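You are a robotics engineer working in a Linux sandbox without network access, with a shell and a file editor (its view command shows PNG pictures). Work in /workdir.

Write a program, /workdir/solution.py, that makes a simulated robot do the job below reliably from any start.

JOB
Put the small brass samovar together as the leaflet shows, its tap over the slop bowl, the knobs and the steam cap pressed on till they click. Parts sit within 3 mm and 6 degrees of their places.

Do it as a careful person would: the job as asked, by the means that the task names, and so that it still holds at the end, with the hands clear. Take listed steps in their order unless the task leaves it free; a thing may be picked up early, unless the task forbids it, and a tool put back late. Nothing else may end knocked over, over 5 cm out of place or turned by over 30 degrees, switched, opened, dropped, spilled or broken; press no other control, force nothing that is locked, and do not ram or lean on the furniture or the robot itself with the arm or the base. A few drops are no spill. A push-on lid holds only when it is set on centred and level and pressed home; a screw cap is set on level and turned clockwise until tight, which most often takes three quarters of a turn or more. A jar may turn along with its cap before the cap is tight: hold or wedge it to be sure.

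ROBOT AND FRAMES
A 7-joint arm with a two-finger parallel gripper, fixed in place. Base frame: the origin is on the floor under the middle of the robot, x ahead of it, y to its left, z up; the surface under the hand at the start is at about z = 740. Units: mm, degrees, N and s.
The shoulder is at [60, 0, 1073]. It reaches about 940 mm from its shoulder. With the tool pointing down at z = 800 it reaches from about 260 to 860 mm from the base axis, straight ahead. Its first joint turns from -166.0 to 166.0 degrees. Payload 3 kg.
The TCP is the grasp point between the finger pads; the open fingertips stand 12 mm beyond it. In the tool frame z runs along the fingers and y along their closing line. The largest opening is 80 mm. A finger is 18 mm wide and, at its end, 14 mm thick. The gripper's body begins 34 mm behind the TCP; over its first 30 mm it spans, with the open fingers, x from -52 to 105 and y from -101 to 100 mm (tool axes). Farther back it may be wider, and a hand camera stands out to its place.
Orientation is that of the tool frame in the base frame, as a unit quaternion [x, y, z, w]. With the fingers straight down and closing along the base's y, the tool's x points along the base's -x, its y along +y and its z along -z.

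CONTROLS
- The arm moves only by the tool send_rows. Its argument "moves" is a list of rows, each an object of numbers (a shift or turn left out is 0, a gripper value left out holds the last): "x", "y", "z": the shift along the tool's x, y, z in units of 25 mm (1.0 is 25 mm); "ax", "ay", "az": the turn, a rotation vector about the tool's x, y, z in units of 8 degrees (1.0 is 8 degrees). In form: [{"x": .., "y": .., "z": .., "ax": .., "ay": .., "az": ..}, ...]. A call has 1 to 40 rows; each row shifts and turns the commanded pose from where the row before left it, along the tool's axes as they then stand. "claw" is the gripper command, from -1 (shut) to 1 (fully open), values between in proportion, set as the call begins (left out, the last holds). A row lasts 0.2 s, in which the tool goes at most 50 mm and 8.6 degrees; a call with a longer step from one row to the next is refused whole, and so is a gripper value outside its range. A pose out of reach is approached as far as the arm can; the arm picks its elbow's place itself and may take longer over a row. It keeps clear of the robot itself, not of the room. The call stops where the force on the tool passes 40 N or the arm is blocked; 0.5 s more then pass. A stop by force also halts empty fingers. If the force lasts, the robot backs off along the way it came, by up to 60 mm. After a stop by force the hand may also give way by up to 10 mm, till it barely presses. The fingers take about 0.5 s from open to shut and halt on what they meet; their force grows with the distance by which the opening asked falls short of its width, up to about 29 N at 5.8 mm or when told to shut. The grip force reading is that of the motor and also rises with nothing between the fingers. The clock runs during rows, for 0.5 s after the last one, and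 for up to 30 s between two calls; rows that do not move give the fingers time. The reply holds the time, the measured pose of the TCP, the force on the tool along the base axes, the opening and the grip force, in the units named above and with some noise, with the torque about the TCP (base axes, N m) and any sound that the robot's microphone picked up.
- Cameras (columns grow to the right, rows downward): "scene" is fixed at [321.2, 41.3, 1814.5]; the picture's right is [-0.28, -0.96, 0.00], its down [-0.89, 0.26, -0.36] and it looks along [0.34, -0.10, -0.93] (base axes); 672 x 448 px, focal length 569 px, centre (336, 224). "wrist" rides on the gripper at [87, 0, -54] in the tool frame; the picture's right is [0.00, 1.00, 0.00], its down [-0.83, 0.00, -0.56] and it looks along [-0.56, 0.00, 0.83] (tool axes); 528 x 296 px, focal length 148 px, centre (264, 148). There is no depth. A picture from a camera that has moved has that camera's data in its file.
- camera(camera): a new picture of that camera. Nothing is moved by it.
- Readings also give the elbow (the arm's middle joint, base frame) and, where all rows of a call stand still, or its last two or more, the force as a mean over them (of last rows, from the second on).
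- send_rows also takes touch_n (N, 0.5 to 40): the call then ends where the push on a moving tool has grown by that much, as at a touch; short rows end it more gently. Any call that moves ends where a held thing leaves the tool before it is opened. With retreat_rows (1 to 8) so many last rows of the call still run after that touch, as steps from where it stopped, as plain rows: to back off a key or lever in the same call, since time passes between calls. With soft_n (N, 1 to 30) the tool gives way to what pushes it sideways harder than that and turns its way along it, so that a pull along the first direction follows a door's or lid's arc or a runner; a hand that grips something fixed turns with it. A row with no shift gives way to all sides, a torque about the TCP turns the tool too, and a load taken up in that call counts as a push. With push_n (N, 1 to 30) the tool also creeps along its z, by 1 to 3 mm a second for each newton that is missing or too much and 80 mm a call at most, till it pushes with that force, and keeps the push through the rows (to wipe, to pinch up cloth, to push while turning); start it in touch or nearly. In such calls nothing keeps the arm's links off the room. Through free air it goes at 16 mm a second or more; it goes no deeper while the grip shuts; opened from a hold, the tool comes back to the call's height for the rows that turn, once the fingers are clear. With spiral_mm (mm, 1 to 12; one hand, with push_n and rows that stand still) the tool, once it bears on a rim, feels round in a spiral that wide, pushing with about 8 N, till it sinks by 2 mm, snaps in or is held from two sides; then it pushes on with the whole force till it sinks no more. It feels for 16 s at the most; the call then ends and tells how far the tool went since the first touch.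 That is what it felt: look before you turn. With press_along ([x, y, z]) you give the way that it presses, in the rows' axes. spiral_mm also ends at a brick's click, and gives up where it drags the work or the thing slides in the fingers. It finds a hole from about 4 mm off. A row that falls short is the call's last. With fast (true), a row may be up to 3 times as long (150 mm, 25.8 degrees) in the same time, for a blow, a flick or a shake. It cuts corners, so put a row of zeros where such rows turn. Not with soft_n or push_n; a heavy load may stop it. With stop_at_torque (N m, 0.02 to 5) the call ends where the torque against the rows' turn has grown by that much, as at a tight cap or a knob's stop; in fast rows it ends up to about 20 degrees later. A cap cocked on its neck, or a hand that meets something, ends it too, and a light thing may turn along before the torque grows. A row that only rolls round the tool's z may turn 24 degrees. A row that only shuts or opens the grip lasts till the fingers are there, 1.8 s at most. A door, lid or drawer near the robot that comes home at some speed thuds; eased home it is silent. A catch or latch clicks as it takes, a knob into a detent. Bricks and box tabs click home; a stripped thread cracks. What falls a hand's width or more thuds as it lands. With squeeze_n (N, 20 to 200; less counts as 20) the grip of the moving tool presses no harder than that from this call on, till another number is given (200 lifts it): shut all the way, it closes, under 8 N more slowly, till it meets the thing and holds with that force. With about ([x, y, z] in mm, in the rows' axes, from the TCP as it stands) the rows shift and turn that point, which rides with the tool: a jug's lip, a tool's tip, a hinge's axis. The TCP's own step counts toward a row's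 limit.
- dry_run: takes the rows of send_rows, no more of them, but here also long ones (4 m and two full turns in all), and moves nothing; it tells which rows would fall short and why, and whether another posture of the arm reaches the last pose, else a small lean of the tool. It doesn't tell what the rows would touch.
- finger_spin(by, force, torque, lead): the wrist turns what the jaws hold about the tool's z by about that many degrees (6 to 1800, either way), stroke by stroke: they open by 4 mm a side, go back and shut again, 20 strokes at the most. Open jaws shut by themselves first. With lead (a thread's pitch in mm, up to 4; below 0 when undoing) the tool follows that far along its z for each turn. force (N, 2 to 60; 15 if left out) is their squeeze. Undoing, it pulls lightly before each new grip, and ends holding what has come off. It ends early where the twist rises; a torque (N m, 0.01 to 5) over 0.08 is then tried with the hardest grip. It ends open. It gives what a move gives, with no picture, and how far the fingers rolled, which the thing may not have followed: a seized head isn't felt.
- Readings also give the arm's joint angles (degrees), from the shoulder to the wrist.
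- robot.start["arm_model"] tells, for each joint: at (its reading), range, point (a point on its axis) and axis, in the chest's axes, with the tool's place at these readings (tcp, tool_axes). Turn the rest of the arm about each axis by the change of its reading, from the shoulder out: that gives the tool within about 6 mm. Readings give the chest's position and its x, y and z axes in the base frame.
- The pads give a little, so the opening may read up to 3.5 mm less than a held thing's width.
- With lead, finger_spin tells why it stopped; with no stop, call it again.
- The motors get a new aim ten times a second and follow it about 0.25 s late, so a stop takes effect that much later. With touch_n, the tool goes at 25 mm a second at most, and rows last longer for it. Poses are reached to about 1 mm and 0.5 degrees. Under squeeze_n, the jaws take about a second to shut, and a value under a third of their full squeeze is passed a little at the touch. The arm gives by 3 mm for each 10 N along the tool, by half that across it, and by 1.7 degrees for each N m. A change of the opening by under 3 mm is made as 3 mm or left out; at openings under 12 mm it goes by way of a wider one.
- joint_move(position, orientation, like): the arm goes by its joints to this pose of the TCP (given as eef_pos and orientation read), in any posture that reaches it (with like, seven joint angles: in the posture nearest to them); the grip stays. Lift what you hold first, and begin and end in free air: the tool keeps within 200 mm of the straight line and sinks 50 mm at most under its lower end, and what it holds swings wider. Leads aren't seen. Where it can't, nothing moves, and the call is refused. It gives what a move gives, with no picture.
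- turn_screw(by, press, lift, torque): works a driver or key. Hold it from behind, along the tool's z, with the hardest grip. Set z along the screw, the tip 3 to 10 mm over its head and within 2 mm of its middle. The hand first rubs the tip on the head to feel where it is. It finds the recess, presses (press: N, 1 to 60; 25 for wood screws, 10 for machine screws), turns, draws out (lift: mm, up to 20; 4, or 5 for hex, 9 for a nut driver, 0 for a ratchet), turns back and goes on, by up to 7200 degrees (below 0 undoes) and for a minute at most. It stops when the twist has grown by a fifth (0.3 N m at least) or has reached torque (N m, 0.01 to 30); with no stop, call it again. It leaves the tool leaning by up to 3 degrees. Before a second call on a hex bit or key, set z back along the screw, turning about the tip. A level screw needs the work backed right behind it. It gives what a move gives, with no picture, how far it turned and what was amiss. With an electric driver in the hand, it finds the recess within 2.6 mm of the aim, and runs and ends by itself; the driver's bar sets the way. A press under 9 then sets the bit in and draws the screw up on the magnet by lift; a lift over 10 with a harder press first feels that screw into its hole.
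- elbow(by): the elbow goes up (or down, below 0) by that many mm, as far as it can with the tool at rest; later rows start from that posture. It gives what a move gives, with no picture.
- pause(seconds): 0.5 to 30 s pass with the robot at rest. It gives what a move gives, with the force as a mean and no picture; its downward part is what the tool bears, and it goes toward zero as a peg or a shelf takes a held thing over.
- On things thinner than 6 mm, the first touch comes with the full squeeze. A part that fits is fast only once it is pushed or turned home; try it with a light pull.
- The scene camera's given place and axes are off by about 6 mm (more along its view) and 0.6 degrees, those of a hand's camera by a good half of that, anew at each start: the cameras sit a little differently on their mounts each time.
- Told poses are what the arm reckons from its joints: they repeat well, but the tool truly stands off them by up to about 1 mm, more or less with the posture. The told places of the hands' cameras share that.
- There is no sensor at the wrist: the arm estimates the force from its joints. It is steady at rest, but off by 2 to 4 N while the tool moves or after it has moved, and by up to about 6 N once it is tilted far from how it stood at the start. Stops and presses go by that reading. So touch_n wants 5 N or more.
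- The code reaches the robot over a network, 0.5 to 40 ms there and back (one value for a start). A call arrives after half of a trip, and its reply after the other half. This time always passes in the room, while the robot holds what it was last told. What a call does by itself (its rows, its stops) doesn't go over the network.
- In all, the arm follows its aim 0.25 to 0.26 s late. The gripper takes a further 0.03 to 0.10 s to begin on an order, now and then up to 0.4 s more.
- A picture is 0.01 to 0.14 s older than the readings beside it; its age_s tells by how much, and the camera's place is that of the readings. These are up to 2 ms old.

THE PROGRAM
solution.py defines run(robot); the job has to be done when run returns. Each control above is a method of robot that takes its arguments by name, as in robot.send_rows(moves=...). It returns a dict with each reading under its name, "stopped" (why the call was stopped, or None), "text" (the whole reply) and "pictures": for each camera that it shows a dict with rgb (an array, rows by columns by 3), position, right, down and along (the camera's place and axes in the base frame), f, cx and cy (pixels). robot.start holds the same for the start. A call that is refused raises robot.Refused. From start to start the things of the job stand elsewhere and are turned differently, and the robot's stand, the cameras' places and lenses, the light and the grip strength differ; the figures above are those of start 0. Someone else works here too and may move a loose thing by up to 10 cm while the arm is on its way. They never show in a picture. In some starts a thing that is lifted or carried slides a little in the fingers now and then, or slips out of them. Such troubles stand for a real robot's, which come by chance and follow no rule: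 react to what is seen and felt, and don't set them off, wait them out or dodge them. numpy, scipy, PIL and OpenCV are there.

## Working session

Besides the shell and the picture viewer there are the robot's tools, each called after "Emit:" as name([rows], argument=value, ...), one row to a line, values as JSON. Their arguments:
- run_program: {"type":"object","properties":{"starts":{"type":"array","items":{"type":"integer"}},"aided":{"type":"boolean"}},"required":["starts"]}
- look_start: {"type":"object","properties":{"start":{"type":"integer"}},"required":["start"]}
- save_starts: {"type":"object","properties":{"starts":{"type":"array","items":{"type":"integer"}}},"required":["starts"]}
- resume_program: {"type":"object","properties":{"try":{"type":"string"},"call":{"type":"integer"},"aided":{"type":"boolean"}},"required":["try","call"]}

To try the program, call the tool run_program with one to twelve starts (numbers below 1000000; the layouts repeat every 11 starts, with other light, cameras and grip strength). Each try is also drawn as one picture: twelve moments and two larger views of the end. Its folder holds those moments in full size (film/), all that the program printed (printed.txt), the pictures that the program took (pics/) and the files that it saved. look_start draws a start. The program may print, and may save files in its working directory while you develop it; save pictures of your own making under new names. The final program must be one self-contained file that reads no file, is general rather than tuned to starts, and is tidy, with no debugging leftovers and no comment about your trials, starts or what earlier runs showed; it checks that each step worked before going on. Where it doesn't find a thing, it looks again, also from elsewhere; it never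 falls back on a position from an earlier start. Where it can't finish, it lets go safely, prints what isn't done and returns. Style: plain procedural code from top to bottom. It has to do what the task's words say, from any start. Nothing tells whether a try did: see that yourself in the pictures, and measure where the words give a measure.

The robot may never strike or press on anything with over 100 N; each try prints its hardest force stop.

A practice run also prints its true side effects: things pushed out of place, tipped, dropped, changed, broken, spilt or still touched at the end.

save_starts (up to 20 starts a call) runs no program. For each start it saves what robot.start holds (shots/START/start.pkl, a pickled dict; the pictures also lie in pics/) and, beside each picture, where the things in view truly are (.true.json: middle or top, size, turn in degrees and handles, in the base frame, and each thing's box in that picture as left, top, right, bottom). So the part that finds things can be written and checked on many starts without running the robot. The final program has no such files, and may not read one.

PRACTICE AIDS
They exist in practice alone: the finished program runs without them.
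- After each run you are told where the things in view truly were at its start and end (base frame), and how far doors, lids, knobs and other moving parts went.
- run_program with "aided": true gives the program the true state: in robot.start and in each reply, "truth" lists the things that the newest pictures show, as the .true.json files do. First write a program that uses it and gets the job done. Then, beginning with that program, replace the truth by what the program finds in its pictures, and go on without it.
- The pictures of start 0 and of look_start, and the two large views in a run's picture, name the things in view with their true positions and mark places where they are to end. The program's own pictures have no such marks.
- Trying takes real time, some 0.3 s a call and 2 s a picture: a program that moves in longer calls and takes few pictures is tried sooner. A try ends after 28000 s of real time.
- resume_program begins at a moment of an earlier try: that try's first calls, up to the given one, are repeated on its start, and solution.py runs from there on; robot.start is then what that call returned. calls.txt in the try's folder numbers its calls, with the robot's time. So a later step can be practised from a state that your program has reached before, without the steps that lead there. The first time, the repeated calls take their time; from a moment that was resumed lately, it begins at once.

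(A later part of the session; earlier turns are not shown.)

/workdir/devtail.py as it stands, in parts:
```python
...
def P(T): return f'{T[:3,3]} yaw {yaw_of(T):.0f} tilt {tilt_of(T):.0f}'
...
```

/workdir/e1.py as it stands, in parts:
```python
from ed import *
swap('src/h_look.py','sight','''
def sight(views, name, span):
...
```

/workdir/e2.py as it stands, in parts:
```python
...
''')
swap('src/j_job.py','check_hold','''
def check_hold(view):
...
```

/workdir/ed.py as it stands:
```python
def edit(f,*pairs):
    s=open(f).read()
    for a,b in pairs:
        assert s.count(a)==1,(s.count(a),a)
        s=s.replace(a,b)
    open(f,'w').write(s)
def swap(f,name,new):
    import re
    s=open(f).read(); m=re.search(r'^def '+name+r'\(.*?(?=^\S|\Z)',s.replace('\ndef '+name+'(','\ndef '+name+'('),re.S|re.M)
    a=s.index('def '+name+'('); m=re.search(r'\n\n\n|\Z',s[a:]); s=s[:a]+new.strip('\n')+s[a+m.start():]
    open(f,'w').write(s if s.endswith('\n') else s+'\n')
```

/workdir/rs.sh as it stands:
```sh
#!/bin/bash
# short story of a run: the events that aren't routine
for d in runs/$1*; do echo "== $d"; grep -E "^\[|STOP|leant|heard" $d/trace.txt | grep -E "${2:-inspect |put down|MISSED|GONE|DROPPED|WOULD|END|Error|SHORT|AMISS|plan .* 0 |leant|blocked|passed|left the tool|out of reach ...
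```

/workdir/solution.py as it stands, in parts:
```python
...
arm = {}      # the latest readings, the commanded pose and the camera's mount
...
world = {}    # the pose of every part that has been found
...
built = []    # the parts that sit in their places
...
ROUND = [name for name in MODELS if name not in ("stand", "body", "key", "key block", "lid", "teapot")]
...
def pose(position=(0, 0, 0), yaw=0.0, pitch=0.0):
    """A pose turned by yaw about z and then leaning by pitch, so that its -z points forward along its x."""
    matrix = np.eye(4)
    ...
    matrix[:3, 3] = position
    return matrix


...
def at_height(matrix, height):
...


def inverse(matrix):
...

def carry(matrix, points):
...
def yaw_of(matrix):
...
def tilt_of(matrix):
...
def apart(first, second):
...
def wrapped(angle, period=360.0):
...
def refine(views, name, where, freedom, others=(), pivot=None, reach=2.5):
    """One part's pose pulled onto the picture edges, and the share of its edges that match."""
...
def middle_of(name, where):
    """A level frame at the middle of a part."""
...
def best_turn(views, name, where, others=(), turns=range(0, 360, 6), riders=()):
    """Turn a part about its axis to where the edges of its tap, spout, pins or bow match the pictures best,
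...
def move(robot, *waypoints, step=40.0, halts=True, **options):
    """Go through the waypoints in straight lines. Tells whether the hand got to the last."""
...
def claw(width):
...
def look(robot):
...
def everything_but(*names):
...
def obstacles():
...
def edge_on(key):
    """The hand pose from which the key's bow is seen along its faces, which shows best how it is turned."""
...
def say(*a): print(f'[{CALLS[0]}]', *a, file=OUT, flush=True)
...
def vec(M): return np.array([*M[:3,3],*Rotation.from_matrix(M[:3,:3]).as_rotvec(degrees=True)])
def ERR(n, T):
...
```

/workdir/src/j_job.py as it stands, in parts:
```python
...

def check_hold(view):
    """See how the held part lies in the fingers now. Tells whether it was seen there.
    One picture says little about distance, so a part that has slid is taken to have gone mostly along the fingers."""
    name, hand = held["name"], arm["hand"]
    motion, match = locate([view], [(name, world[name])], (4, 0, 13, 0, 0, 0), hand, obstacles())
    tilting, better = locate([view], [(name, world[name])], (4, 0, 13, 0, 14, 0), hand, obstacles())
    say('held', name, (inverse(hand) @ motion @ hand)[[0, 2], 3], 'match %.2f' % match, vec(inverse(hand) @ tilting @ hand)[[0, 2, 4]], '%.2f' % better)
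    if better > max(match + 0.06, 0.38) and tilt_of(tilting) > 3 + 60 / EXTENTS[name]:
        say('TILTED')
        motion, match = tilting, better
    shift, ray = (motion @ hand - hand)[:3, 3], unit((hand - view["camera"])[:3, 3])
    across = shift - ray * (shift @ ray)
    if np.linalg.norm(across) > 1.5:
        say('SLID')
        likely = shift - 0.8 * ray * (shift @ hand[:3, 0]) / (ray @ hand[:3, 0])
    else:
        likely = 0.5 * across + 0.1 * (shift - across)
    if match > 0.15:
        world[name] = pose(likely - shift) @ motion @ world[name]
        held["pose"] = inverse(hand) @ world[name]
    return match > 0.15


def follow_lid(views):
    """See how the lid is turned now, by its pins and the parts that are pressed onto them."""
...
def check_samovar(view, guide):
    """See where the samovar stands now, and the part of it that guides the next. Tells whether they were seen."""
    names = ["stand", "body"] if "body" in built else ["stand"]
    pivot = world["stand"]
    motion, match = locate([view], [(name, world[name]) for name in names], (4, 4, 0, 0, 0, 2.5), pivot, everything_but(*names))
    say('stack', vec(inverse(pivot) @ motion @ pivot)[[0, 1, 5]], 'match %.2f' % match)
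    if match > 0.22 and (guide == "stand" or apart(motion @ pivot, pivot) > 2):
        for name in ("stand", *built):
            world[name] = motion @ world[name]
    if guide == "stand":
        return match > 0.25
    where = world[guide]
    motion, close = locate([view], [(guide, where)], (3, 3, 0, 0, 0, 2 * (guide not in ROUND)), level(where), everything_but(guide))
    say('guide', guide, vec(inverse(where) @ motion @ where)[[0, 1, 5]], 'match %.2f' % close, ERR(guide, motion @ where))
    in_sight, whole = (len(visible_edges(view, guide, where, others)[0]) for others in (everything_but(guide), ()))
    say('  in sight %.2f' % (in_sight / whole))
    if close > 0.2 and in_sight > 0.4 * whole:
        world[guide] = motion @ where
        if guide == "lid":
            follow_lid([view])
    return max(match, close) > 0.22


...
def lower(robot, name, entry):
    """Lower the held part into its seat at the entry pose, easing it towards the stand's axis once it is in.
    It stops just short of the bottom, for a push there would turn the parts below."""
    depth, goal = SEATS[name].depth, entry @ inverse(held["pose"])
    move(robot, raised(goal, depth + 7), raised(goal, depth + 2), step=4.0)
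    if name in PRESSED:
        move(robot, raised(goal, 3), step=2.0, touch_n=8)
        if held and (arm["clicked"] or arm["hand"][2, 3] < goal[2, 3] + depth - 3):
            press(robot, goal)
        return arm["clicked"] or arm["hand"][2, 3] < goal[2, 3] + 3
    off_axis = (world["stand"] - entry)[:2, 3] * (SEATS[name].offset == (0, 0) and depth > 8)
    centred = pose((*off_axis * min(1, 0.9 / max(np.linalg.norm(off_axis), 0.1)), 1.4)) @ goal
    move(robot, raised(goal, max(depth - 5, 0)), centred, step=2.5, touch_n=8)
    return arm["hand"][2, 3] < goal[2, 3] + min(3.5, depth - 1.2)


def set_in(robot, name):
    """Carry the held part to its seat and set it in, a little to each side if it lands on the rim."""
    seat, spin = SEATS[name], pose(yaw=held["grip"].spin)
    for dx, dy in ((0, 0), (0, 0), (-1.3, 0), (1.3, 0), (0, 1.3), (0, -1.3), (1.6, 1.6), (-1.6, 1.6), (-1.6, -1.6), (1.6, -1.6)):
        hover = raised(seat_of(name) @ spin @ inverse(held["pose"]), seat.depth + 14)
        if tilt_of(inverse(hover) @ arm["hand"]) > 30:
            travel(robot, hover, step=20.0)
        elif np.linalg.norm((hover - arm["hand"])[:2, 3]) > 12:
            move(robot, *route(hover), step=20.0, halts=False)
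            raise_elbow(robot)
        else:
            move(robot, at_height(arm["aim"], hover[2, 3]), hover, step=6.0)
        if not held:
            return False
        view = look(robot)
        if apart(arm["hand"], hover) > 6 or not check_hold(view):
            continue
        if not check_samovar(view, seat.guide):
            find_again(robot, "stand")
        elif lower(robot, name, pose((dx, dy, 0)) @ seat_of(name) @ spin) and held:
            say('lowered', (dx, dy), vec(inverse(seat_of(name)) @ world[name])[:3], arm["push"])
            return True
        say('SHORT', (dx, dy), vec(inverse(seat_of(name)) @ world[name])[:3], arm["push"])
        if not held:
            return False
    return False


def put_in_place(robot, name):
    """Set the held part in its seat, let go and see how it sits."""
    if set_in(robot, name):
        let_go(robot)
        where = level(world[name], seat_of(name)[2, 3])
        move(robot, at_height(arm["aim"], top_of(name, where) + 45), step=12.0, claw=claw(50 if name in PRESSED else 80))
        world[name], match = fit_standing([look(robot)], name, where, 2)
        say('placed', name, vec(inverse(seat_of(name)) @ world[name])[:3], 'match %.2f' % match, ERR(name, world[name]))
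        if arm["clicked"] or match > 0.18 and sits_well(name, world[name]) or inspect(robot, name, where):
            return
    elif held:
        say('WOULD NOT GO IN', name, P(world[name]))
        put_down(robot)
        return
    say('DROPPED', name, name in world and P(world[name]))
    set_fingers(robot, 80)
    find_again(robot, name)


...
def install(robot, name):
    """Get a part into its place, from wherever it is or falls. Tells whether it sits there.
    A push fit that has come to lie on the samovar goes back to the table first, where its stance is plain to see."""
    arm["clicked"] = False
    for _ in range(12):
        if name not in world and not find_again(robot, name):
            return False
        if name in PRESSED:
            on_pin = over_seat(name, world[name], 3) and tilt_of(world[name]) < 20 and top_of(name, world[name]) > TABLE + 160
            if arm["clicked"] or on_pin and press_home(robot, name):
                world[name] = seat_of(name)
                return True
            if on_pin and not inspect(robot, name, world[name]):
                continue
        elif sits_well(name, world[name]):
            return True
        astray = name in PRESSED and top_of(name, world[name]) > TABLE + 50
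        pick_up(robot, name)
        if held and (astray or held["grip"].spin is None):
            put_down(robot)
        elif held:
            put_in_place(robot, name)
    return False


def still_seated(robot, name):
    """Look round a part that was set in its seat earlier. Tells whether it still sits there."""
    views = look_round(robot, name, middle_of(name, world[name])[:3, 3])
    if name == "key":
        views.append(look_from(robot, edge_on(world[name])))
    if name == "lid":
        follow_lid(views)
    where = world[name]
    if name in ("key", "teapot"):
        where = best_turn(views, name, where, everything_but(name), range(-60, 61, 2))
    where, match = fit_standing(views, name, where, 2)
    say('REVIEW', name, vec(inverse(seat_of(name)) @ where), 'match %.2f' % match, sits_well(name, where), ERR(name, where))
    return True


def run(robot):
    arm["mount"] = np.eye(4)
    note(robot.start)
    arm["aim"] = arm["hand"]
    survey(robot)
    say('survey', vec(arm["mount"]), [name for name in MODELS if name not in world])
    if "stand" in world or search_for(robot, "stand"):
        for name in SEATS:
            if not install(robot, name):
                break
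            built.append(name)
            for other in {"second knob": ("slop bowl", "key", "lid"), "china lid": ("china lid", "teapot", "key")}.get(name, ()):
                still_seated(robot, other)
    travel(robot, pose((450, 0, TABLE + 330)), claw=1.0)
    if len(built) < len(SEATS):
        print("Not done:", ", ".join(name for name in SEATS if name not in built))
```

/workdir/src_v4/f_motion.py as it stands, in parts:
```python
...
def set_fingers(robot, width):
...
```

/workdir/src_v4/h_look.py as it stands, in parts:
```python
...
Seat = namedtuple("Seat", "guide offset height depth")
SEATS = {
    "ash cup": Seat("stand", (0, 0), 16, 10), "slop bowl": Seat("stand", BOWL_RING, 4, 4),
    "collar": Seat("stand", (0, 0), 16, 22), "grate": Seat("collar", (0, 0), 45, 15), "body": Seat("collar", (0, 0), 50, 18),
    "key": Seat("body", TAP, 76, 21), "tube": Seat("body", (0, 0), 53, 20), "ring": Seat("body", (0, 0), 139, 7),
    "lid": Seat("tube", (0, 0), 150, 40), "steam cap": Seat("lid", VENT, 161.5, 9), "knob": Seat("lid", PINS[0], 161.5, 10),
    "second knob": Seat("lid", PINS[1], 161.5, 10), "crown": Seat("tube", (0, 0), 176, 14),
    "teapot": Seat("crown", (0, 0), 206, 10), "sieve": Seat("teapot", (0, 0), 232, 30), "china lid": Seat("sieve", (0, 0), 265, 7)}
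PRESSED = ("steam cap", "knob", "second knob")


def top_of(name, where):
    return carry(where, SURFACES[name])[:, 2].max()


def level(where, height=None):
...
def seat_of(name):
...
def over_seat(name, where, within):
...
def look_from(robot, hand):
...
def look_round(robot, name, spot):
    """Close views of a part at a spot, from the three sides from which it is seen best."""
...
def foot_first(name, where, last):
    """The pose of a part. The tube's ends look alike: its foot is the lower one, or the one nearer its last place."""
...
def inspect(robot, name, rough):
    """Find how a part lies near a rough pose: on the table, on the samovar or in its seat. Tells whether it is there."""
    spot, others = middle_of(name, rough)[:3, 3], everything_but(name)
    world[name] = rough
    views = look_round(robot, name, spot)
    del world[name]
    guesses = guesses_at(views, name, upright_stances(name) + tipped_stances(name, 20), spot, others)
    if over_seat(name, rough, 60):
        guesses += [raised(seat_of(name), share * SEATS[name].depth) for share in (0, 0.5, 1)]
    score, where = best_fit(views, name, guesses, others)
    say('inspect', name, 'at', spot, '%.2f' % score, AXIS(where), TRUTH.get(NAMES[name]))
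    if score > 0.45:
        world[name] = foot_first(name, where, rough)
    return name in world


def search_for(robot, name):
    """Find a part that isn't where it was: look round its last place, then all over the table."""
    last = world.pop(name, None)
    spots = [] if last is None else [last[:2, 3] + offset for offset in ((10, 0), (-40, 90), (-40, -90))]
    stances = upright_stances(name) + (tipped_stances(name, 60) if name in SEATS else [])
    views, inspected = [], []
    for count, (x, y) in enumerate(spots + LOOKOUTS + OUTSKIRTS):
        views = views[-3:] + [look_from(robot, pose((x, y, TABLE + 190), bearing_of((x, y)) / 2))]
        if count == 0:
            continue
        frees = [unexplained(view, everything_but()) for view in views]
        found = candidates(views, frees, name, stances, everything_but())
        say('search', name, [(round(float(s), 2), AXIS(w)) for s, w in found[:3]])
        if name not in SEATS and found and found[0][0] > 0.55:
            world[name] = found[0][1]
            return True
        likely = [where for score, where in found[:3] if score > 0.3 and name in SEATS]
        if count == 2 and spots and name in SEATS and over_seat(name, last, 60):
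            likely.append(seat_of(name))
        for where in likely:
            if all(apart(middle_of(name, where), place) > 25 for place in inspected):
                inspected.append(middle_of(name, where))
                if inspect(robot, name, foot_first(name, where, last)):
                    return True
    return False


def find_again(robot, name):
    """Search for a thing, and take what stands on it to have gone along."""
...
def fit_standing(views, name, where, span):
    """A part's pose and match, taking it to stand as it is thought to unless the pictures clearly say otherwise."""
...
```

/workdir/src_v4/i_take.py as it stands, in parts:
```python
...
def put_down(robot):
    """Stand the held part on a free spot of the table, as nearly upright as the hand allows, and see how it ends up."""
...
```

```bash
cd /workdir && cat > e3.py <<'E'
from ed import *
edit('src/h_look.py',
('"crown": Seat("tube", (0, 0), 176, 14)','"crown": Seat("lid", (0, 0), 176, 14)'),
('''PRESSED = ("steam cap", "knob", "second knob")
''','''PRESSED = ("steam cap", "knob", "second knob")

# How far askew a part may sit before it is set in anew, and the steps after which earlier parts are looked at again.
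ASKEW = {"body": 1.5, "key": 3.5, "lid": 2.2, "teapot": 3.0}
REVIEWS = {"second knob": ("key", "lid"), "china lid": ("slop bowl", "key", "teapot", "china lid")}
'''))
swap('src/h_look.py','sits_well','''
def sits_well(name, where, askew=4.5):
    off = inverse(seat_of(name)) @ where
    turned = 0 if name in ROUND else abs(wrapped(yaw_of(off), 180 if name == "key" else 360))
    aside = min(np.hypot(*off[:2, 3]), np.linalg.norm(where[:2, 3] - carry(world["stand"], (*SEATS[name].offset, 0))[:2]))
    return aside < 3 and abs(off[2, 3]) < 2.8 and tilt_of(off) < 5 and turned < askew
''')
edit('src/j_job.py',
('''        world[name] = pose(likely - shift) @ motion @ world[name]
''','''        world[name] = pose(likely - shift) @ motion @ world[name]
        if name in ("body", "teapot"):
            turned = best_turn([view], name, world[name], obstacles(), range(-12, 13))
            say('turned in hand', vec(inverse(world[name]) @ turned)[5])
            world[name] = refine([view], name, turned, (0, 0, 0, 0, 0, 2), obstacles())[0]
'''),
('''    if match > 0.22 and (guide == "stand" or apart(motion @ pivot, pivot) > 2):
        for name in ("stand", *built):
            world[name] = motion @ world[name]
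''','''    if match > 0.22 and apart(motion @ pivot, pivot) > 2:
        for name in ("stand", *built):
            world[name] = motion @ world[name]
    elif match > 0.22 and "body" not in built:
        world["stand"] = pose((motion @ pivot)[:3, 3], yaw_of(pivot) + yaw_of(motion) / 2)
'''),
("in_sight > 0.4 * whole","in_sight > 0.3 * whole"),
("(SEATS[name].offset == (0, 0) and depth > 8)",'(SEATS[name].offset == (0, 0) and name != "ring")'),
('''        elif lower(robot, name, pose((dx, dy, 0)) @ seat_of(name) @ spin) and held:
''','''        elif lower(robot, name, pose(aside) @ seat_of(name) @ spin) and held:
'''),
('''        view = look(robot)
        if apart(arm["hand"], hover) > 6''','''        view, aside = look(robot), level(hover)[:3, :3] @ (dx - 0.5 * (name in PRESSED), dy, 0)
        if apart(arm["hand"], hover) > 6'''),
('''    for dx, dy in ((0, 0), (0, 0), (-1.3, 0), (1.3, 0), (0, 1.3), (0, -1.3), (1.6, 1.6), (-1.6, 1.6), (-1.6, -1.6), (1.6, -1.6)):
''','''    for dx, dy in TRIES:
'''),
('''def check_hold(view):''','''# Where a part is tried in turn, ahead of and to the left of its seat as the hand sees it.
TRIES = [(0, 0), (0, 0), (-1.2, 0), (1.2, 0), (0, 1.2), (0, -1.2), (-1.4, 1.4), (-1.4, -1.4), (1.4, 1.4), (1.4, -1.4)]


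def check_hold(view):'''),
('''        where = level(world[name], seat_of(name)[2, 3])
        move(robot, at_height(arm["aim"], top_of(name, where) + 45), step=12.0, claw=claw(50 if name in PRESSED else 80))
        world[name], match = fit_standing([look(robot)], name, where, 2)
        say('placed', name, vec(inverse(seat_of(name)) @ world[name])[:3], 'match %.2f' % match, ERR(name, world[name]))
        if arm["clicked"] or match > 0.18 and sits_well(name, world[name]) or inspect(robot, name, where):
            return
''','''        world[name] = level(world[name], seat_of(name)[2, 3])
        move(robot, at_height(arm["aim"], top_of(name, world[name]) + 45), step=12.0, claw=claw(50 if name in PRESSED else 80))
        if arm["clicked"] or check_seat(robot, name, [look(robot)]):
            return
'''),
('''def put_in_place(robot, name):''','''def check_seat(robot, name, views):
    """See how a part sits in its seat, from more sides if it seems amiss. Tells whether it was found there at all."""
    rough = where = world[name]
    if name == "teapot" or name == "key" and len(views) > 1:
        where = best_turn(views, name, where, everything_but(name), range(-60, 61, 2))
    world[name], match = fit_standing(views, name, where, 2)
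    if name == "lid":
        follow_lid(views)
    say('placed' if len(views) == 1 else 'review', name, vec(inverse(seat_of(name)) @ world[name]), 'match %.2f' % match, ERR(name, world[name]))
    return match > 0.18 and sits_well(name, world[name], 180) or inspect(robot, name, rough)


def put_in_place(robot, name):'''),
("    for _ in range(12):\n        if name not in world and","    for attempt in range(12):\n        if name not in world and"),
("        elif sits_well(name, world[name]):\n            return True\n","        elif sits_well(name, world[name], ASKEW[name] if name in ASKEW and attempt < 4 else 4.5):\n            return True\n        if over_seat(name, world[name], 10): say('RESEAT', name)\n"),
('''            for other in {"second knob": ("slop bowl", "key", "lid"), "china lid": ("china lid", "teapot", "key")}.get(name, ()):
                still_seated(robot, other)
''','''            for earlier in REVIEWS.get(name, ()):
                review(robot, earlier)
'''),
)
swap('src/j_job.py','still_seated','''
def review(robot, name):
    """Look round a part that was set in its seat earlier, and put it right if it has been disturbed since."""
    if name not in built:
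        return
    views = look_round(robot, name, middle_of(name, world[name])[:3, 3])
    if name == "key":
        views.append(look_from(robot, edge_on(world[name])))
    if not (check_seat(robot, name, views) and sits_well(name, world[name])):
        say('AMISS', name)
        built.remove(name)
        if install(robot, name):
            built.append(name)
''')
E
python3 e3.py && ./mk.sh && sed -n '/^def run/,/^# ----.*devel/p' solution.py | head -30
```

```text
def run(robot):
    arm["mount"] = np.eye(4)
    note(robot.start)
    arm["aim"] = arm["hand"]
    survey(robot)
    say('survey', vec(arm["mount"]), [name for name in MODELS if name not in world])
    if "stand" in world or search_for(robot, "stand"):
        for name in SEATS:
            if not install(robot, name):
                break
            built.append(name)
            for earlier in REVIEWS.get(name, ()):
                review(robot, earlier)
    travel(robot, pose((450, 0, TABLE + 330)), claw=1.0)
    if len(built) < len(SEATS):
        print("Not done:", ", ".join(name for name in SEATS if name not in built))

# ---------------------------------------------------------------- development logging
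def run(robot):
    t = time.process_time()
    try: _run(Logged(robot))
    except Exception:
        say(traceback.format_exc()); raise
    finally:
        pickle.dump(LOG, open('log.pkl', 'wb')); pickle.dump(room, open('room.pkl', 'wb')); say('END built', len(built), 'pictures', len(LOG), 'cpu', round(time.process_time() - t))
```

```bash
cd /workdir && cat > e4.py <<'E'
from ed import *
edit('src/h_look.py',
('''    views = look_round(robot, name, spot)
    del world[name]
''','''    views = look_round(robot, name, spot)
'''),
('''        world[name] = foot_first(name, where, rough)
    return name in world
''','''        world[name] = foot_first(name, where, rough)
    return score > 0.45
'''),
('''                if inspect(robot, name, foot_first(name, where, last)):
                    return True
''','''                if inspect(robot, name, foot_first(name, where, last)):
                    return True
                del world[name]
'''))
edit('src/j_job.py',
('''if it seems amiss. Tells whether it was found there at all."""''','''if it seems amiss, and look for it if it isn't there."""'''),
('''    return match > 0.18 and sits_well(name, world[name], 180) or inspect(robot, name, rough)
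''','''    if not (match > 0.18 and sits_well(name, world[name], 180) or inspect(robot, name, rough)):
        find_again(robot, name)
'''),
('''        if arm["clicked"] or check_seat(robot, name, [look(robot)]):
            return
    elif held:
        say('WOULD NOT GO IN', name, P(world[name]))
        put_down(robot)
        return
    say('DROPPED', name, name in world and P(world[name]))
    set_fingers(robot, 80)
    find_again(robot, name)
''','''        if not arm["clicked"]:
            check_seat(robot, name, [look(robot)])
    elif held:
        say('WOULD NOT GO IN', name, P(world[name]))
        put_down(robot)
    else:
        say('DROPPED', name, name in world and P(world[name]))
        set_fingers(robot, 80)
        find_again(robot, name)
'''),
('''            if on_pin and not inspect(robot, name, world[name]):
                continue
''','''            if on_pin and not (inspect(robot, name, world[name]) or find_again(robot, name)):
                return False
'''),
('''    if not (check_seat(robot, name, views) and sits_well(name, world[name])):
''','''    check_seat(robot, name, views)
    if name not in world or not sits_well(name, world[name]):
'''))
E
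python3 e4.py && ./mk.sh && grep -n "over_seat(name, rough" src/h_look.py; python3 -m pyflakes --version; python3 -m flake8 --version; python3 -m pylint --version
```

```text
127:    if over_seat(name, rough, 60):
python3.13: No module named pyflakes
python3.13: No module named flake8
python3.13: No module named pylint
```

Emit:
run_program(starts=[0,14,17,18,19,20,21,22], aided=true)

```text
start 0: the program ran to its end; ended at 922 s after 506 calls; force stops 0; side effects: none; picture: runs/031_start0/film.png
truly, at the start (base frame, mm): samovar stand middle [755.0, 3.0, 753.0], turned -100.0 degrees; slop bowl middle [536.0, 48.0, 753.0], turned -57.0 degrees; ash cup middle [545.0, 226.0, 751.0], turned -72.0 degrees; draught collar middle [677.0, 235.0, 762.0], turned -79.0 degrees; fire grate middle [575.0, 393.0, 751.0], turned -100.0 degrees; samovar body middle [835.0, 233.0, 788.0], turned -100.0 degrees; fire tube middle [698.0, 310.0, 808.0], turned -92.0 degrees; tap key middle [549.0, -101.0, 772.0], turned -86.0 degrees; rim ring middle [857.0, -187.0, 748.0], turned -91.0 degrees; brass lid middle [838.0, -335.0, 753.0], turned -65.0 degrees; samovar crown middle [737.0, -151.0, 760.0], turned -89.0 degrees; flowered teapot middle [688.0, -262.0, 768.0], turned -85.0 degrees; leaf sieve middle [717.0, -369.0, 760.0], turned -85.0 degrees; china lid middle [557.0, -360.0, 754.0], turned -92.0 degrees; lid knob middle [648.0, -146.0, 751.0], turned -59.0 degrees; lid knob middle [470.0, -189.0, 751.0], turned -96.0 degrees
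truly, at the end (base frame, mm): samovar stand middle [755.0, 3.0, 753.0], turned -100.0 degrees; slop bowl middle [688.0, 14.0, 757.0], turned -52.0 degrees; draught collar middle [791.0, -4.0, 778.0], turned -130.0 degrees; samovar body middle [766.0, 1.0, 838.0], turned -100.0 degrees; tap key middle [708.0, 12.0, 842.0], turned -102.0 degrees; rim ring middle [790.0, -3.0, 887.0], turned -131.0 degrees; brass lid middle [790.0, -2.0, 903.0], turned -101.0 degrees; samovar crown middle [790.0, -3.0, 936.0], turned -160.0 degrees; flowered teapot middle [790.0, -3.0, 974.0], turned -100.0 degrees; leaf sieve middle [791.0, -4.0, 992.0], turned -50.0 degrees; china lid middle [791.0, -4.0, 1019.0], turned -57.0 degrees; lid knob middle [782.0, -43.0, 912.0], turned -98.0 degrees; lid knob middle [798.0, 38.0, 912.0], turned 18.0 degrees; key block middle [549.0, -101.0, 753.0], turned -86.0 degrees

start 14: the program ran to its end; ended at 752 s after 397 calls; force stops 0; side effects: none; picture: runs/031_start14/film.png
truly, at the start (base frame, mm): samovar stand middle [751.0, 9.0, 753.0], turned -87.0 degrees; slop bowl middle [570.0, 50.0, 753.0], turned -83.0 degrees; ash cup middle [670.0, 196.0, 751.0], turned -93.0 degrees; draught collar middle [511.0, 278.0, 762.0], turned -102.0 degrees; fire grate middle [641.0, 348.0, 751.0], turned -67.0 degrees; samovar body middle [817.0, 228.0, 788.0], turned -98.0 degrees; fire tube middle [697.0, 420.0, 808.0], turned -101.0 degrees; tap key middle [568.0, -79.0, 772.0], turned -112.0 degrees; rim ring middle [845.0, -158.0, 748.0], turned -100.0 degrees; brass lid middle [839.0, -352.0, 753.0], turned -105.0 degrees; samovar crown middle [705.0, -131.0, 760.0], turned -88.0 degrees; flowered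 teapot middle [698.0, -272.0, 768.0], turned -100.0 degrees; leaf sieve middle [703.0, -416.0, 760.0], turned -119.0 degrees; china lid middle [475.0, -342.0, 754.0], turned -63.0 degrees; lid knob middle [554.0, -140.0, 751.0], turned -95.0 degrees; lid knob middle [573.0, -287.0, 751.0], turned -75.0 degrees
truly, at the end (base frame, mm): samovar stand middle [751.0, 9.0, 753.0], turned -87.0 degrees; slop bowl middle [683.0, 6.0, 757.0], turned -80.0 degrees; draught collar middle [788.0, 11.0, 778.0], turned -130.0 degrees; samovar body middle [762.0, 10.0, 838.0], turned -88.0 degrees; tap key middle [703.0, 8.0, 842.0], turned -89.0 degrees; rim ring middle [786.0, 11.0, 887.0], turned -157.0 degrees; brass lid middle [785.0, 10.0, 903.0], turned -88.0 degrees; samovar crown middle [785.0, 11.0, 936.0], turned -100.0 degrees; flowered teapot middle [785.0, 12.0, 974.0], turned -88.0 degrees; leaf sieve middle [785.0, 12.0, 992.0], turned -86.0 degrees; china lid middle [786.0, 12.0, 1019.0], turned -16.0 degrees; lid knob middle [784.0, 51.0, 912.0], turned 72.0 degrees; lid knob middle [787.0, -31.0, 912.0], turned 33.0 degrees; key block middle [568.0, -79.0, 753.0], turned -112.0 degrees

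start 17: the program ran to its end; ended at 712 s after 381 calls; force stops 0; side effects: none; picture: runs/031_start17/film.png
truly, at the start (base frame, mm): samovar stand middle [756.0, -12.0, 753.0], turned -91.0 degrees; slop bowl middle [620.0, 121.0, 753.0], turned -82.0 degrees; ash cup middle [628.0, 247.0, 751.0], turned -94.0 degrees; draught collar middle [489.0, 246.0, 762.0], turned -67.0 degrees; fire grate middle [498.0, 382.0, 751.0], turned -72.0 degrees; samovar body middle [786.0, 225.0, 788.0], turned -80.0 degrees; fire tube middle [831.0, 391.0, 808.0], turned -107.0 degrees; tap key middle [526.0, 17.0, 772.0], turned -114.0 degrees; rim ring middle [805.0, -186.0, 748.0], turned -95.0 degrees; brass lid middle [834.0, -335.0, 753.0], turned -113.0 degrees; samovar crown middle [671.0, -145.0, 760.0], turned -95.0 degrees; flowered teapot middle [657.0, -260.0, 768.0], turned -101.0 degrees; leaf sieve middle [705.0, -403.0, 760.0], turned -69.0 degrees; china lid middle [484.0, -274.0, 754.0], turned -125.0 degrees; lid knob middle [577.0, -126.0, 751.0], turned -67.0 degrees; lid knob middle [573.0, -205.0, 751.0], turned -97.0 degrees
truly, at the end (base frame, mm): samovar stand middle [756.0, -12.0, 753.0], turned -91.0 degrees; slop bowl middle [688.0, -12.0, 757.0], turned -98.0 degrees; draught collar middle [793.0, -13.0, 778.0], turned -97.0 degrees; samovar body middle [766.0, -13.0, 838.0], turned -91.0 degrees; tap key middle [707.0, -12.0, 842.0], turned -91.0 degrees; rim ring middle [792.0, -14.0, 887.0], turned -156.0 degrees; brass lid middle [792.0, -15.0, 903.0], turned -92.0 degrees; samovar crown middle [793.0, -15.0, 936.0], turned -127.0 degrees; flowered teapot middle [793.0, -15.0, 974.0], turned -92.0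 degrees; leaf sieve middle [792.0, -14.0, 992.0], turned -39.0 degrees; china lid middle [792.0, -14.0, 1019.0], turned -100.0 degrees; lid knob middle [791.0, -56.0, 912.0], turned -127.0 degrees; lid knob middle [793.0, 26.0, 912.0], turned 9.0 degrees; key block middle [526.0, 17.0, 753.0], turned -114.0 degrees

start 18: the program ran to its end; ended at 751 s after 395 calls; force stops 0; side effects: none; picture: runs/031_start18/film.png
truly, at the start (base frame, mm): samovar stand middle [745.0, 4.0, 753.0], turned -88.0 degrees; slop bowl middle [542.0, 121.0, 753.0], turned -114.0 degrees; ash cup middle [636.0, 200.0, 751.0], turned -72.0 degrees; draught collar middle [524.0, 323.0, 762.0], turned -69.0 degrees; fire grate middle [568.0, 411.0, 751.0], turned -63.0 degrees; samovar body middle [791.0, 227.0, 788.0], turned -79.0 degrees; fire tube middle [709.0, 390.0, 808.0], turned -65.0 degrees; tap key middle [515.0, -46.0, 772.0], turned -103.0 degrees; rim ring middle [835.0, -212.0, 748.0], turned -78.0 degrees; brass lid middle [836.0, -355.0, 753.0], turned -86.0 degrees; samovar crown middle [628.0, -123.0, 760.0], turned -98.0 degrees; flowered teapot middle [655.0, -256.0, 768.0], turned -94.0 degrees; leaf sieve middle [700.0, -397.0, 760.0], turned -118.0 degrees; china lid middle [523.0, -349.0, 754.0], turned -114.0 degrees; lid knob middle [543.0, -142.0, 751.0], turned -80.0 degrees; lid knob middle [485.0, -150.0, 751.0], turned -98.0 degrees
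truly, at the end (base frame, mm): samovar stand middle [745.0, 4.0, 753.0], turned -88.0 degrees; slop bowl middle [679.0, 2.0, 757.0], turned -127.0 degrees; draught collar middle [782.0, 5.0, 778.0], turned -97.0 degrees; samovar body middle [757.0, 5.0, 838.0], turned -89.0 degrees; tap key middle [698.0, 4.0, 842.0], turned -89.0 degrees; rim ring middle [782.0, 5.0, 887.0], turned -106.0 degrees; brass lid middle [782.0, 5.0, 903.0], turned -89.0 degrees; samovar crown middle [782.0, 5.0, 936.0], turned -81.0 degrees; flowered teapot middle [782.0, 6.0, 974.0], turned -89.0 degrees; leaf sieve middle [782.0, 5.0, 992.0], turned -87.0 degrees; china lid middle [782.0, 5.0, 1019.0], turned -82.0 degrees; lid knob middle [781.0, 46.0, 912.0], turned 26.0 degrees; lid knob middle [783.0, -36.0, 912.0], turned -156.0 degrees; steam cap middle [823.0, 6.0, 910.0], turned -78.0 degrees; key block middle [515.0, -46.0, 753.0], turned -103.0 degrees

start 19: the program ran to its end; ended at 1111 s after 564 calls; force stops 0; side effects: none; picture: runs/031_start19/film.png
truly, at the start (base frame, mm): samovar stand middle [719.0, 13.0, 753.0], turned -89.0 degrees; slop bowl middle [539.0, 113.0, 753.0], turned -85.0 degrees; ash cup middle [527.0, 233.0, 751.0], turned -70.0 degrees; draught collar middle [606.0, 319.0, 762.0], turned -62.0 degrees; fire grate middle [707.0, 448.0, 751.0], turned -62.0 degrees; samovar body middle [771.0, 221.0, 788.0], turned -109.0 degrees; fire tube middle [696.0, 370.0, 808.0], turned -110.0 degrees; tap key middle [525.0, -21.0, 772.0], turned -94.0 degrees; rim ring middle [842.0, -151.0, 748.0], turned -63.0 degrees; brass lid middle [815.0, -335.0, 753.0], turned -57.0 degrees; samovar crown middle [676.0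, -108.0, 760.0], turned -82.0 degrees; flowered teapot middle [664.0, -251.0, 768.0], turned -104.0 degrees; leaf sieve middle [658.0, -362.0, 760.0], turned -83.0 degrees; china lid middle [486.0, -298.0, 754.0], turned -96.0 degrees; lid knob middle [575.0, -166.0, 751.0], turned -59.0 degrees; lid knob middle [575.0, -275.0, 751.0], turned -112.0 degrees
truly, at the end (base frame, mm): samovar stand middle [719.0, 13.0, 753.0], turned -89.0 degrees; slop bowl middle [650.0, 12.0, 757.0], turned -99.0 degrees; draught collar middle [756.0, 13.0, 778.0], turned -91.0 degrees; samovar body middle [729.0, 13.0, 838.0], turned -90.0 degrees; fire tube middle [755.0, 12.0, 861.0], turned -139.0 degrees; tap key middle [670.0, 14.0, 842.0], turned -92.0 degrees; rim ring middle [755.0, 12.0, 887.0], turned -122.0 degrees; brass lid middle [754.0, 13.0, 903.0], turned -88.0 degrees; samovar crown middle [691.0, 108.0, 760.0], turned 115.0 degrees; flowered teapot middle [664.0, -251.0, 768.0], turned -104.0 degrees; leaf sieve middle [658.0, -362.0, 760.0], turned -83.0 degrees; china lid middle [486.0, -298.0, 754.0], turned -96.0 degrees; lid knob middle [756.0, -28.0, 912.0], turned -134.0 degrees; lid knob middle [753.0, 54.0, 912.0], turned -7.0 degrees; steam cap middle [795.0, 14.0, 910.0], turned -74.0 degrees; key block middle [525.0, -21.0, 753.0], turned -94.0 degrees
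Not done: crown, teapot, sieve, china lid

start 20: the program ran to its end; ended at 1027 s after 554 calls; force stops 0; side effects: none; picture: runs/031_start20/film.png
truly, at the start (base frame, mm): samovar stand middle [740.0, 10.0, 753.0], turned -86.0 degrees; slop bowl middle [543.0, 4.0, 753.0], turned -89.0 degrees; ash cup middle [471.0, 168.0, 751.0], turned -56.0 degrees; draught collar middle [491.0, 296.0, 762.0], turned -84.0 degrees; fire grate middle [630.0, 315.0, 751.0], turned -70.0 degrees; samovar body middle [808.0, 222.0, 788.0], turned -118.0 degrees; fire tube middle [732.0, 431.0, 808.0], turned -122.0 degrees; tap key middle [569.0, -74.0, 772.0], turned -97.0 degrees; rim ring middle [849.0, -149.0, 748.0], turned -99.0 degrees; brass lid middle [798.0, -339.0, 753.0], turned -88.0 degrees; samovar crown middle [697.0, -141.0, 760.0], turned -85.0 degrees; flowered teapot middle [668.0, -259.0, 768.0], turned -95.0 degrees; leaf sieve middle [671.0, -374.0, 760.0], turned -80.0 degrees; china lid middle [557.0, -400.0, 754.0], turned -79.0 degrees; lid knob middle [499.0, -110.0, 751.0], turned -60.0 degrees; lid knob middle [629.0, -147.0, 751.0], turned -88.0 degrees
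truly, at the end (base frame, mm): samovar stand middle [740.0, 10.0, 753.0], turned -86.0 degrees; slop bowl middle [673.0, 5.0, 757.0], turned -56.0 degrees; draught collar middle [777.0, 13.0, 778.0], turned -98.0 degrees; samovar body middle [750.0, 12.0, 838.0], turned -86.0 degrees; tap key middle [692.0, 8.0, 842.0], turned -86.0 degrees; rim ring middle [776.0, 14.0, 887.0], turned 130.0 degrees; brass lid middle [775.0, 13.0, 903.0], turned -87.0 degrees; samovar crown middle [774.0, 11.0, 936.0], turned -92.0 degrees; flowered teapot middle [774.0, 12.0, 974.0], turned -87.0 degrees; leaf sieve middle [774.0, 11.0, 992.0], turned -46.0 degrees; china lid middle [775.0, 12.0, 1019.0], turned -30.0 degrees; lid knob middle [778.0, -28.0, 912.0], turned -131.0 degrees; lid knob middle [773.0, 54.0, 912.0], turned 92.0 degrees; key block middle [569.0, -74.0, 753.0], turned -97.0 degrees

start 21: the program ran to its end; ended at 605 s after 377 calls; force stops 0; side effects: none; picture: runs/031_start21/film.png
truly, at the start (base frame, mm): samovar stand middle [724.0, 15.0, 753.0], turned -90.0 degrees; slop bowl middle [568.0, 62.0, 753.0], turned -100.0 degrees; ash cup middle [631.0, 195.0, 751.0], turned -92.0 degrees; draught collar middle [539.0, 305.0, 762.0], turned -119.0 degrees; fire grate middle [632.0, 406.0, 751.0], turned -88.0 degrees; samovar body middle [776.0, 198.0, 788.0], turned -95.0 degrees; fire tube middle [810.0, 391.0, 808.0], turned -127.0 degrees; tap key middle [527.0, -41.0, 772.0], turned -82.0 degrees; rim ring middle [802.0, -167.0, 748.0], turned -82.0 degrees; brass lid middle [804.0, -375.0, 753.0], turned -80.0 degrees; samovar crown middle [688.0, -118.0, 760.0], turned -92.0 degrees; flowered teapot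 middle [672.0, -247.0, 768.0], turned -88.0 degrees; leaf sieve middle [694.0, -386.0, 760.0], turned -112.0 degrees; china lid middle [580.0, -386.0, 754.0], turned -56.0 degrees; lid knob middle [466.0, -84.0, 751.0], turned -121.0 degrees; lid knob middle [621.0, -147.0, 751.0], turned -63.0 degrees
truly, at the end (base frame, mm): samovar stand middle [724.0, 15.0, 753.0], turned -90.0 degrees; slop bowl middle [656.0, 14.0, 757.0], turned -112.0 degrees; ash cup middle [761.0, 15.0, 767.0], turned -77.0 degrees; draught collar middle [761.0, 15.0, 778.0], turned -119.0 degrees; fire grate middle [632.0, 406.0, 751.0], turned -88.0 degrees; samovar body middle [776.0, 198.0, 788.0], turned -95.0 degrees; fire tube middle [810.0, 391.0, 808.0], turned -127.0 degrees; tap key middle [527.0, -41.0, 772.0], turned -82.0 degrees; rim ring middle [802.0, -167.0, 748.0], turned -82.0 degrees; brass lid middle [804.0, -375.0, 753.0], turned -80.0 degrees; samovar crown middle [688.0, -118.0, 760.0], turned -92.0 degrees; flowered teapot middle [672.0, -247.0, 768.0], turned -88.0 degrees; leaf sieve middle [694.0, -386.0, 760.0], turned -112.0 degrees; china lid middle [580.0, -386.0, 754.0], turned -56.0 degrees; lid knob middle [466.0, -84.0, 751.0], turned -121.0 degrees; lid knob middle [621.0, -147.0, 751.0], turned -63.0 degrees
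Not done: grate, body, key, tube, ring, lid, steam cap, knob, second knob, crown, teapot, sieve, china lid

start 22: the program ran to its end; ended at 724 s after 400 calls; force stops 0; side effects: none; picture: runs/031_start22/film.png
truly, at the start (base frame, mm): samovar stand middle [755.0, 3.0, 753.0], turned -100.0 degrees; slop bowl middle [536.0, 48.0, 753.0], turned -57.0 degrees; ash cup middle [545.0, 226.0, 751.0], turned -72.0 degrees; draught collar middle [677.0, 236.0, 762.0], turned -79.0 degrees; fire grate middle [575.0, 394.0, 751.0], turned -100.0 degrees; samovar body middle [835.0, 233.0, 788.0], turned -100.0 degrees; fire tube middle [698.0, 311.0, 808.0], turned -92.0 degrees; tap key middle [549.0, -100.0, 772.0], turned -86.0 degrees; rim ring middle [858.0, -186.0, 748.0], turned -90.0 degrees; brass lid middle [838.0, -334.0, 753.0], turned -65.0 degrees; samovar crown middle [737.0, -151.0, 760.0], turned -89.0 degrees; flowered teapot middle [688.0, -262.0, 768.0], turned -85.0 degrees; leaf sieve middle [717.0, -369.0, 760.0], turned -85.0 degrees; china lid middle [557.0, -360.0, 754.0], turned -92.0 degrees; lid knob middle [648.0, -145.0, 751.0], turned -59.0 degrees; lid knob middle [470.0, -188.0, 751.0], turned -96.0 degrees
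truly, at the end (base frame, mm): samovar stand middle [755.0, 3.0, 753.0], turned -100.0 degrees; slop bowl middle [689.0, 15.0, 757.0], turned -52.0 degrees; draught collar middle [792.0, -3.0, 778.0], turned -134.0 degrees; samovar body middle [766.0, 1.0, 838.0], turned -100.0 degrees; tap key middle [710.0, 11.0, 842.0], turned -102.0 degrees; rim ring middle [791.0, -3.0, 887.0], turned -116.0 degrees; brass lid middle [790.0, -3.0, 903.0], turned -101.0 degrees; samovar crown middle [791.0, -3.0, 936.0], turned -145.0 degrees; flowered teapot middle [792.0, -2.0, 974.0], turned -100.0 degrees; leaf sieve middle [792.0, -3.0, 992.0], turned -50.0 degrees; china lid middle [791.0, -3.0, 1019.0], turned -57.0 degrees; lid knob middle [782.0, -43.0, 912.0], turned 51.0 degrees; lid knob middle [798.0, 37.0, 912.0], turned 13.0 degrees; key block middle [549.0, -100.0, 753.0], turned -86.0 degrees
```

```bash
cd /workdir && W=135 ./rs.sh 031 'inspect |put down|MISSED|GONE|DROPPED|WOULD|END|Error|SHORT|AMISS|RESEAT|TILTED|pressed F|plan .* 0 |leant|blocked|passed|out of reach|survey \[.*\[.[a-z]' | awk '/^==/{n=0} n++<22'
```

```text
== runs/031_start0
[23] DROPPED ash cup [623. 147.9 763.8] yaw -18 tilt 0
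[37] inspect ash cup at [606.2 163.9 749.4] 0.85 [605.8 163.9 740. ] t0 d0 TRUE [606.0, 164.0, 751.0] t0
[98] DROPPED grate [599.6 192.2 763.5] yaw -18 tilt 0
[110] inspect grate at [588. 204.6 744.1] 0.81 [588.3 204.7 740. ] t0 d0 TRUE [589.0, 204.0, 752.0] t0
[257] DROPPED knob [470.7 -53.2 763. ] yaw 38 tilt 0
[273] inspect knob at [497.7 -92. 751.7] 0.71 [497.8 -92.2 762. ] t180 d180 TRUE [648.0, -146.0, 751.0] t0
[283] put down knob ('[440. 40. 758.5] yaw -0 tilt 54', 'tilt 118')
[296] inspect knob at [427.5 39.8 751.1] 0.71 [446.4 36.9 748. ] t86 d175 TRUE [648.0, -146.0, 751.0] t0
[307] put down knob ('[440. 40. 759.9] yaw -0 tilt 56', 'tilt 18')
[322] inspect knob at [433.9 40.2 750.8] 0.75 [441.3 41.3 740. ] t0 d0 TRUE [648.0, -146.0, 751.0] t0
[338] SHORT (0, 0) [0.1 -0.6 8.2] 0.6
[342] SHORT (0, 0) [0.5 0.4 7.3] 7.7
[346] SHORT (-1.2, 0) [-0.3 -0.5 7.6] 2.4
[506] END built 16 pictures 146 cpu 135
== runs/031_start14
[228] SHORT (0, 0) [0.7 0.2 7.8] 4.9
[232] SHORT (0, 0) [0.6 0.5 8.2] 1.3
[236] SHORT (-1.2, 0) [-0. -1.6 9.1] -1.6
[397] END built 16 pictures 114 cpu 103
== runs/031_start17
[224] SHORT (0, 0) [1.1 0.4 7. ] -1.3
[381] END built 16 pictures 110 cpu 86
== runs/031_start18
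[22] DROPPED ash cup [677.8 104.3 764.7] yaw -9 tilt 0
[34] inspect ash cup at [665.9 120.3 749.4] 0.98 [665.6 120.5 740. ] t0 d0 TRUE [666.0, 120.0, 751.0] t0
[395] END built 16 pictures 114 cpu 85
== runs/031_start19
[183] RESEAT lid
[240] SHORT (0, 0) [0.7 -0. 8.6] -0.4
[244] SHORT (0, 0) [0.8 -0.5 9.2] -0.5
[248] SHORT (-1.2, 0) [0.5 -1.3 9.4] 1.2
[252] SHORT (1.2, 0) [1. 0.5 8.8] 0.3
[256] SHORT (0, 1.2) [-0.4 -0. 7.7] -0.4
[260] SHORT (0, -1.2) [2.3 -0.6 9. ] -0.2
[264] SHORT (-1.4, 1.4) [-1. -1.3 9.1] -0.8
[268] SHORT (-1.4, -1.4) [2.4 -2.5 8.9] -0.9
[272] SHORT (1.4, 1.4) [-0.8 1.4 7.2] 7.9
[276] SHORT (1.4, -1.4) [2.7 0.6 9.1] 0.7
[276] WOULD NOT GO IN knob [755.9 53.5 910.6] yaw 91 tilt 0
[276] put down knob ('[760. 240. 759.2] yaw 30 tilt 0', 'tilt 0')
[289] inspect knob at [760.8 240.1 749.9] 0.77 [760. 239.1 740. ] t0 d0 TRUE [575.0, -166.0, 751.0] t0
[329] SHORT (0, 0) [0.9 0.3 8.2] 0.3
[333] SHORT (0, 0) [0.7 0.2 8. ] -0.1
[337] SHORT (-1.2, 0) [0.5 2.1 8.9] 0.4
[378] DROPPED crown [677.3 -108.3 836.4] yaw 0 tilt 0
[390] inspect crown at [584.5 -17.1 768. ] 0.48 [585.8 -14.3 780. ] t180 d180 TRUE [586.0, -14.0, 760.0] t180
[400] put down crown ('[520. 160. 772.7] yaw 30 tilt 62', 'tilt 94')
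[413] inspect crown at [503.4 151. 771.4] 0.65 [530.2 159.8 763.5] t79 d-155 TRUE [512.0, 151.0, 767.0] t79
== runs/031_start20
[57] DROPPED collar [580.6 190.3 764.2] yaw -16 tilt 0
[71] inspect collar at [569.5 197. 762.9] 0.66 [569.6 197.3 741.2] t0 d-44 TRUE [570.0, 196.0, 762.0] t0
[203] RESEAT lid
[235] SHORT (0, 0) [-0.1 0.2 6.2] 7.2
[255] DROPPED knob [498.4 -170.3 763.8] yaw 34 tilt 1
[267] inspect knob at [525.4 -102.1 749. ] 0.73 [531.9 -94.6 748. ] t86 d-128 TRUE [499.0, -110.0, 751.0] t0
[278] put down knob ('[440. 80. 756.1] yaw -0 tilt 36', 'tilt 42')
[292] inspect knob at [435.2 80.8 752.7] 0.87 [434.1 67.1 748. ] t86 d146 TRUE [499.0, -110.0, 751.0] t0
[303] put down knob ('[440. 80. 758.6] yaw 30 tilt 56', 'tilt 14')
[316] inspect knob at [435.3 77.1 752.1] 0.75 [440.4 79.8 740.9] t1 d-88 TRUE [499.0, -110.0, 751.0] t0
[356] SHORT (0, 0) [-0. -0.2 8.1] 2.7
[360] SHORT (0, 0) [0.3 -0.2 8.1] 3.6
[364] SHORT (-1.2, 0) [-0. 1.1 9.2] 1.7
[426] SHORT (0, 0) [0. 0.3 8.3] 2.2
[430] SHORT (0, 0) [-1.1 0.6 9.5] 2.8
[434] SHORT (-1.2, 0) [-1.9 1.9 9.5] 2.5
[438] SHORT (1.2, 0) [-1.7 -2.9 12.4] 2.4
[442] SHORT (0, 1.2) [-1.4 -3.2 12.4] 2.5
[446] SHORT (0, -1.2) [-3.4 -6.1 12.9] 1.7
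[454] WOULD NOT GO IN teapot [773. 5.2 970.2] yaw 4 tilt 0
[454] put down teapot ('[640. 200. 798.7] yaw 30 tilt 0', 'tilt 0')
== runs/031_start21
[27] SHORT (0, 0) [1.1 0. 7.8] 1.4
[31] SHORT (0, 0) [0.8 -0.3 7.5] -0.1
[47] GONE ['slop bowl']
[62] inspect slop bowl at [590.9 128.1 753.5] 1.02 [591.2 127.7 740. ] t0 d0 TRUE [591.0, 128.0, 753.0] t0
[123] inspect grate at [632.1 405.9 744.1] 0.83 [632.3 406.1 738.9] t1 d9 TRUE [632.0, 406.0, 751.0] t0
[146] inspect grate at [632.5 405.6 744.1] 0.86 [632.1 406.7 740. ] t0 d0 TRUE [632.0, 406.0, 751.0] t0
[169] inspect grate at [632.4 405.8 744.1] 0.85 [632.2 406.1 738.9] t1 d-23 TRUE [632.0, 406.0, 751.0] t0
[192] inspect grate at [632.4 405.8 744.1] 0.89 [632.8 406.2 740. ] t0 d0 TRUE [632.0, 406.0, 751.0] t0
[215] inspect grate at [632.3 405.8 744.1] 0.91 [632.4 406.5 740. ] t0 d0 TRUE [632.0, 406.0, 751.0] t0
[238] inspect grate at [632.3 405.8 744.1] 0.88 [632.1 406.5 740. ] t0 d0 TRUE [632.0, 406.0, 751.0] t0
[261] inspect grate at [632.3 405.7 744.1] 0.82 [632.4 406.2 738.9] t1 d84 TRUE [632.0, 406.0, 751.0] t0
[284] inspect grate at [632.4 405.7 744.1] 0.87 [632.6 406.5 740. ] t0 d0 TRUE [632.0, 406.0, 751.0] t0
[307] inspect grate at [632. 405.9 744.1] 0.93 [632.2 406.6 740. ] t0 d0 TRUE [632.0, 406.0, 751.0] t0
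[330] inspect grate at [632.1 406.1 744.1] 0.81 [632.3 406.3 738.8] t1 d56 TRUE [632.0, 406.0, 751.0] t0
[353] inspect grate at [632.4 405.6 744.1] 0.83 [632.7 406.3 740. ] t0 d0 TRUE [632.0, 406.0, 751.0] t0
[376] inspect grate at [632.3 405.8 744.1] 0.88 [632.1 406.7 740. ] t0 d0 TRUE [632.0, 406.0, 751.0] t0
[377] END built 3 pictures 115 cpu 128
== runs/031_start22
[212] SHORT (0, 0) [1.3 -0.6 8.6] 1.3
[216] SHORT (0, 0) [1.4 -0.3 8. ] -0.2
[220] SHORT (-1.2, 0) [1. -1.5 8.9] 1.0
[224] SHORT (1.2, 0) [0.8 0.8 7.8] 0.5
[228] SHORT (0, 1.2) [0. -0.2 7.9] 0.7
[232] SHORT (0, -1.2) [2.2 -0.9 9.2] 0.0
[236] SHORT (-1.4, 1.4) [-0.5 -2.6 9.3] 0.8
[240] SHORT (-1.4, -1.4) [1.9 -2. 9.5] -0.1
[400] END built 16 pictures 113 cpu 105
```

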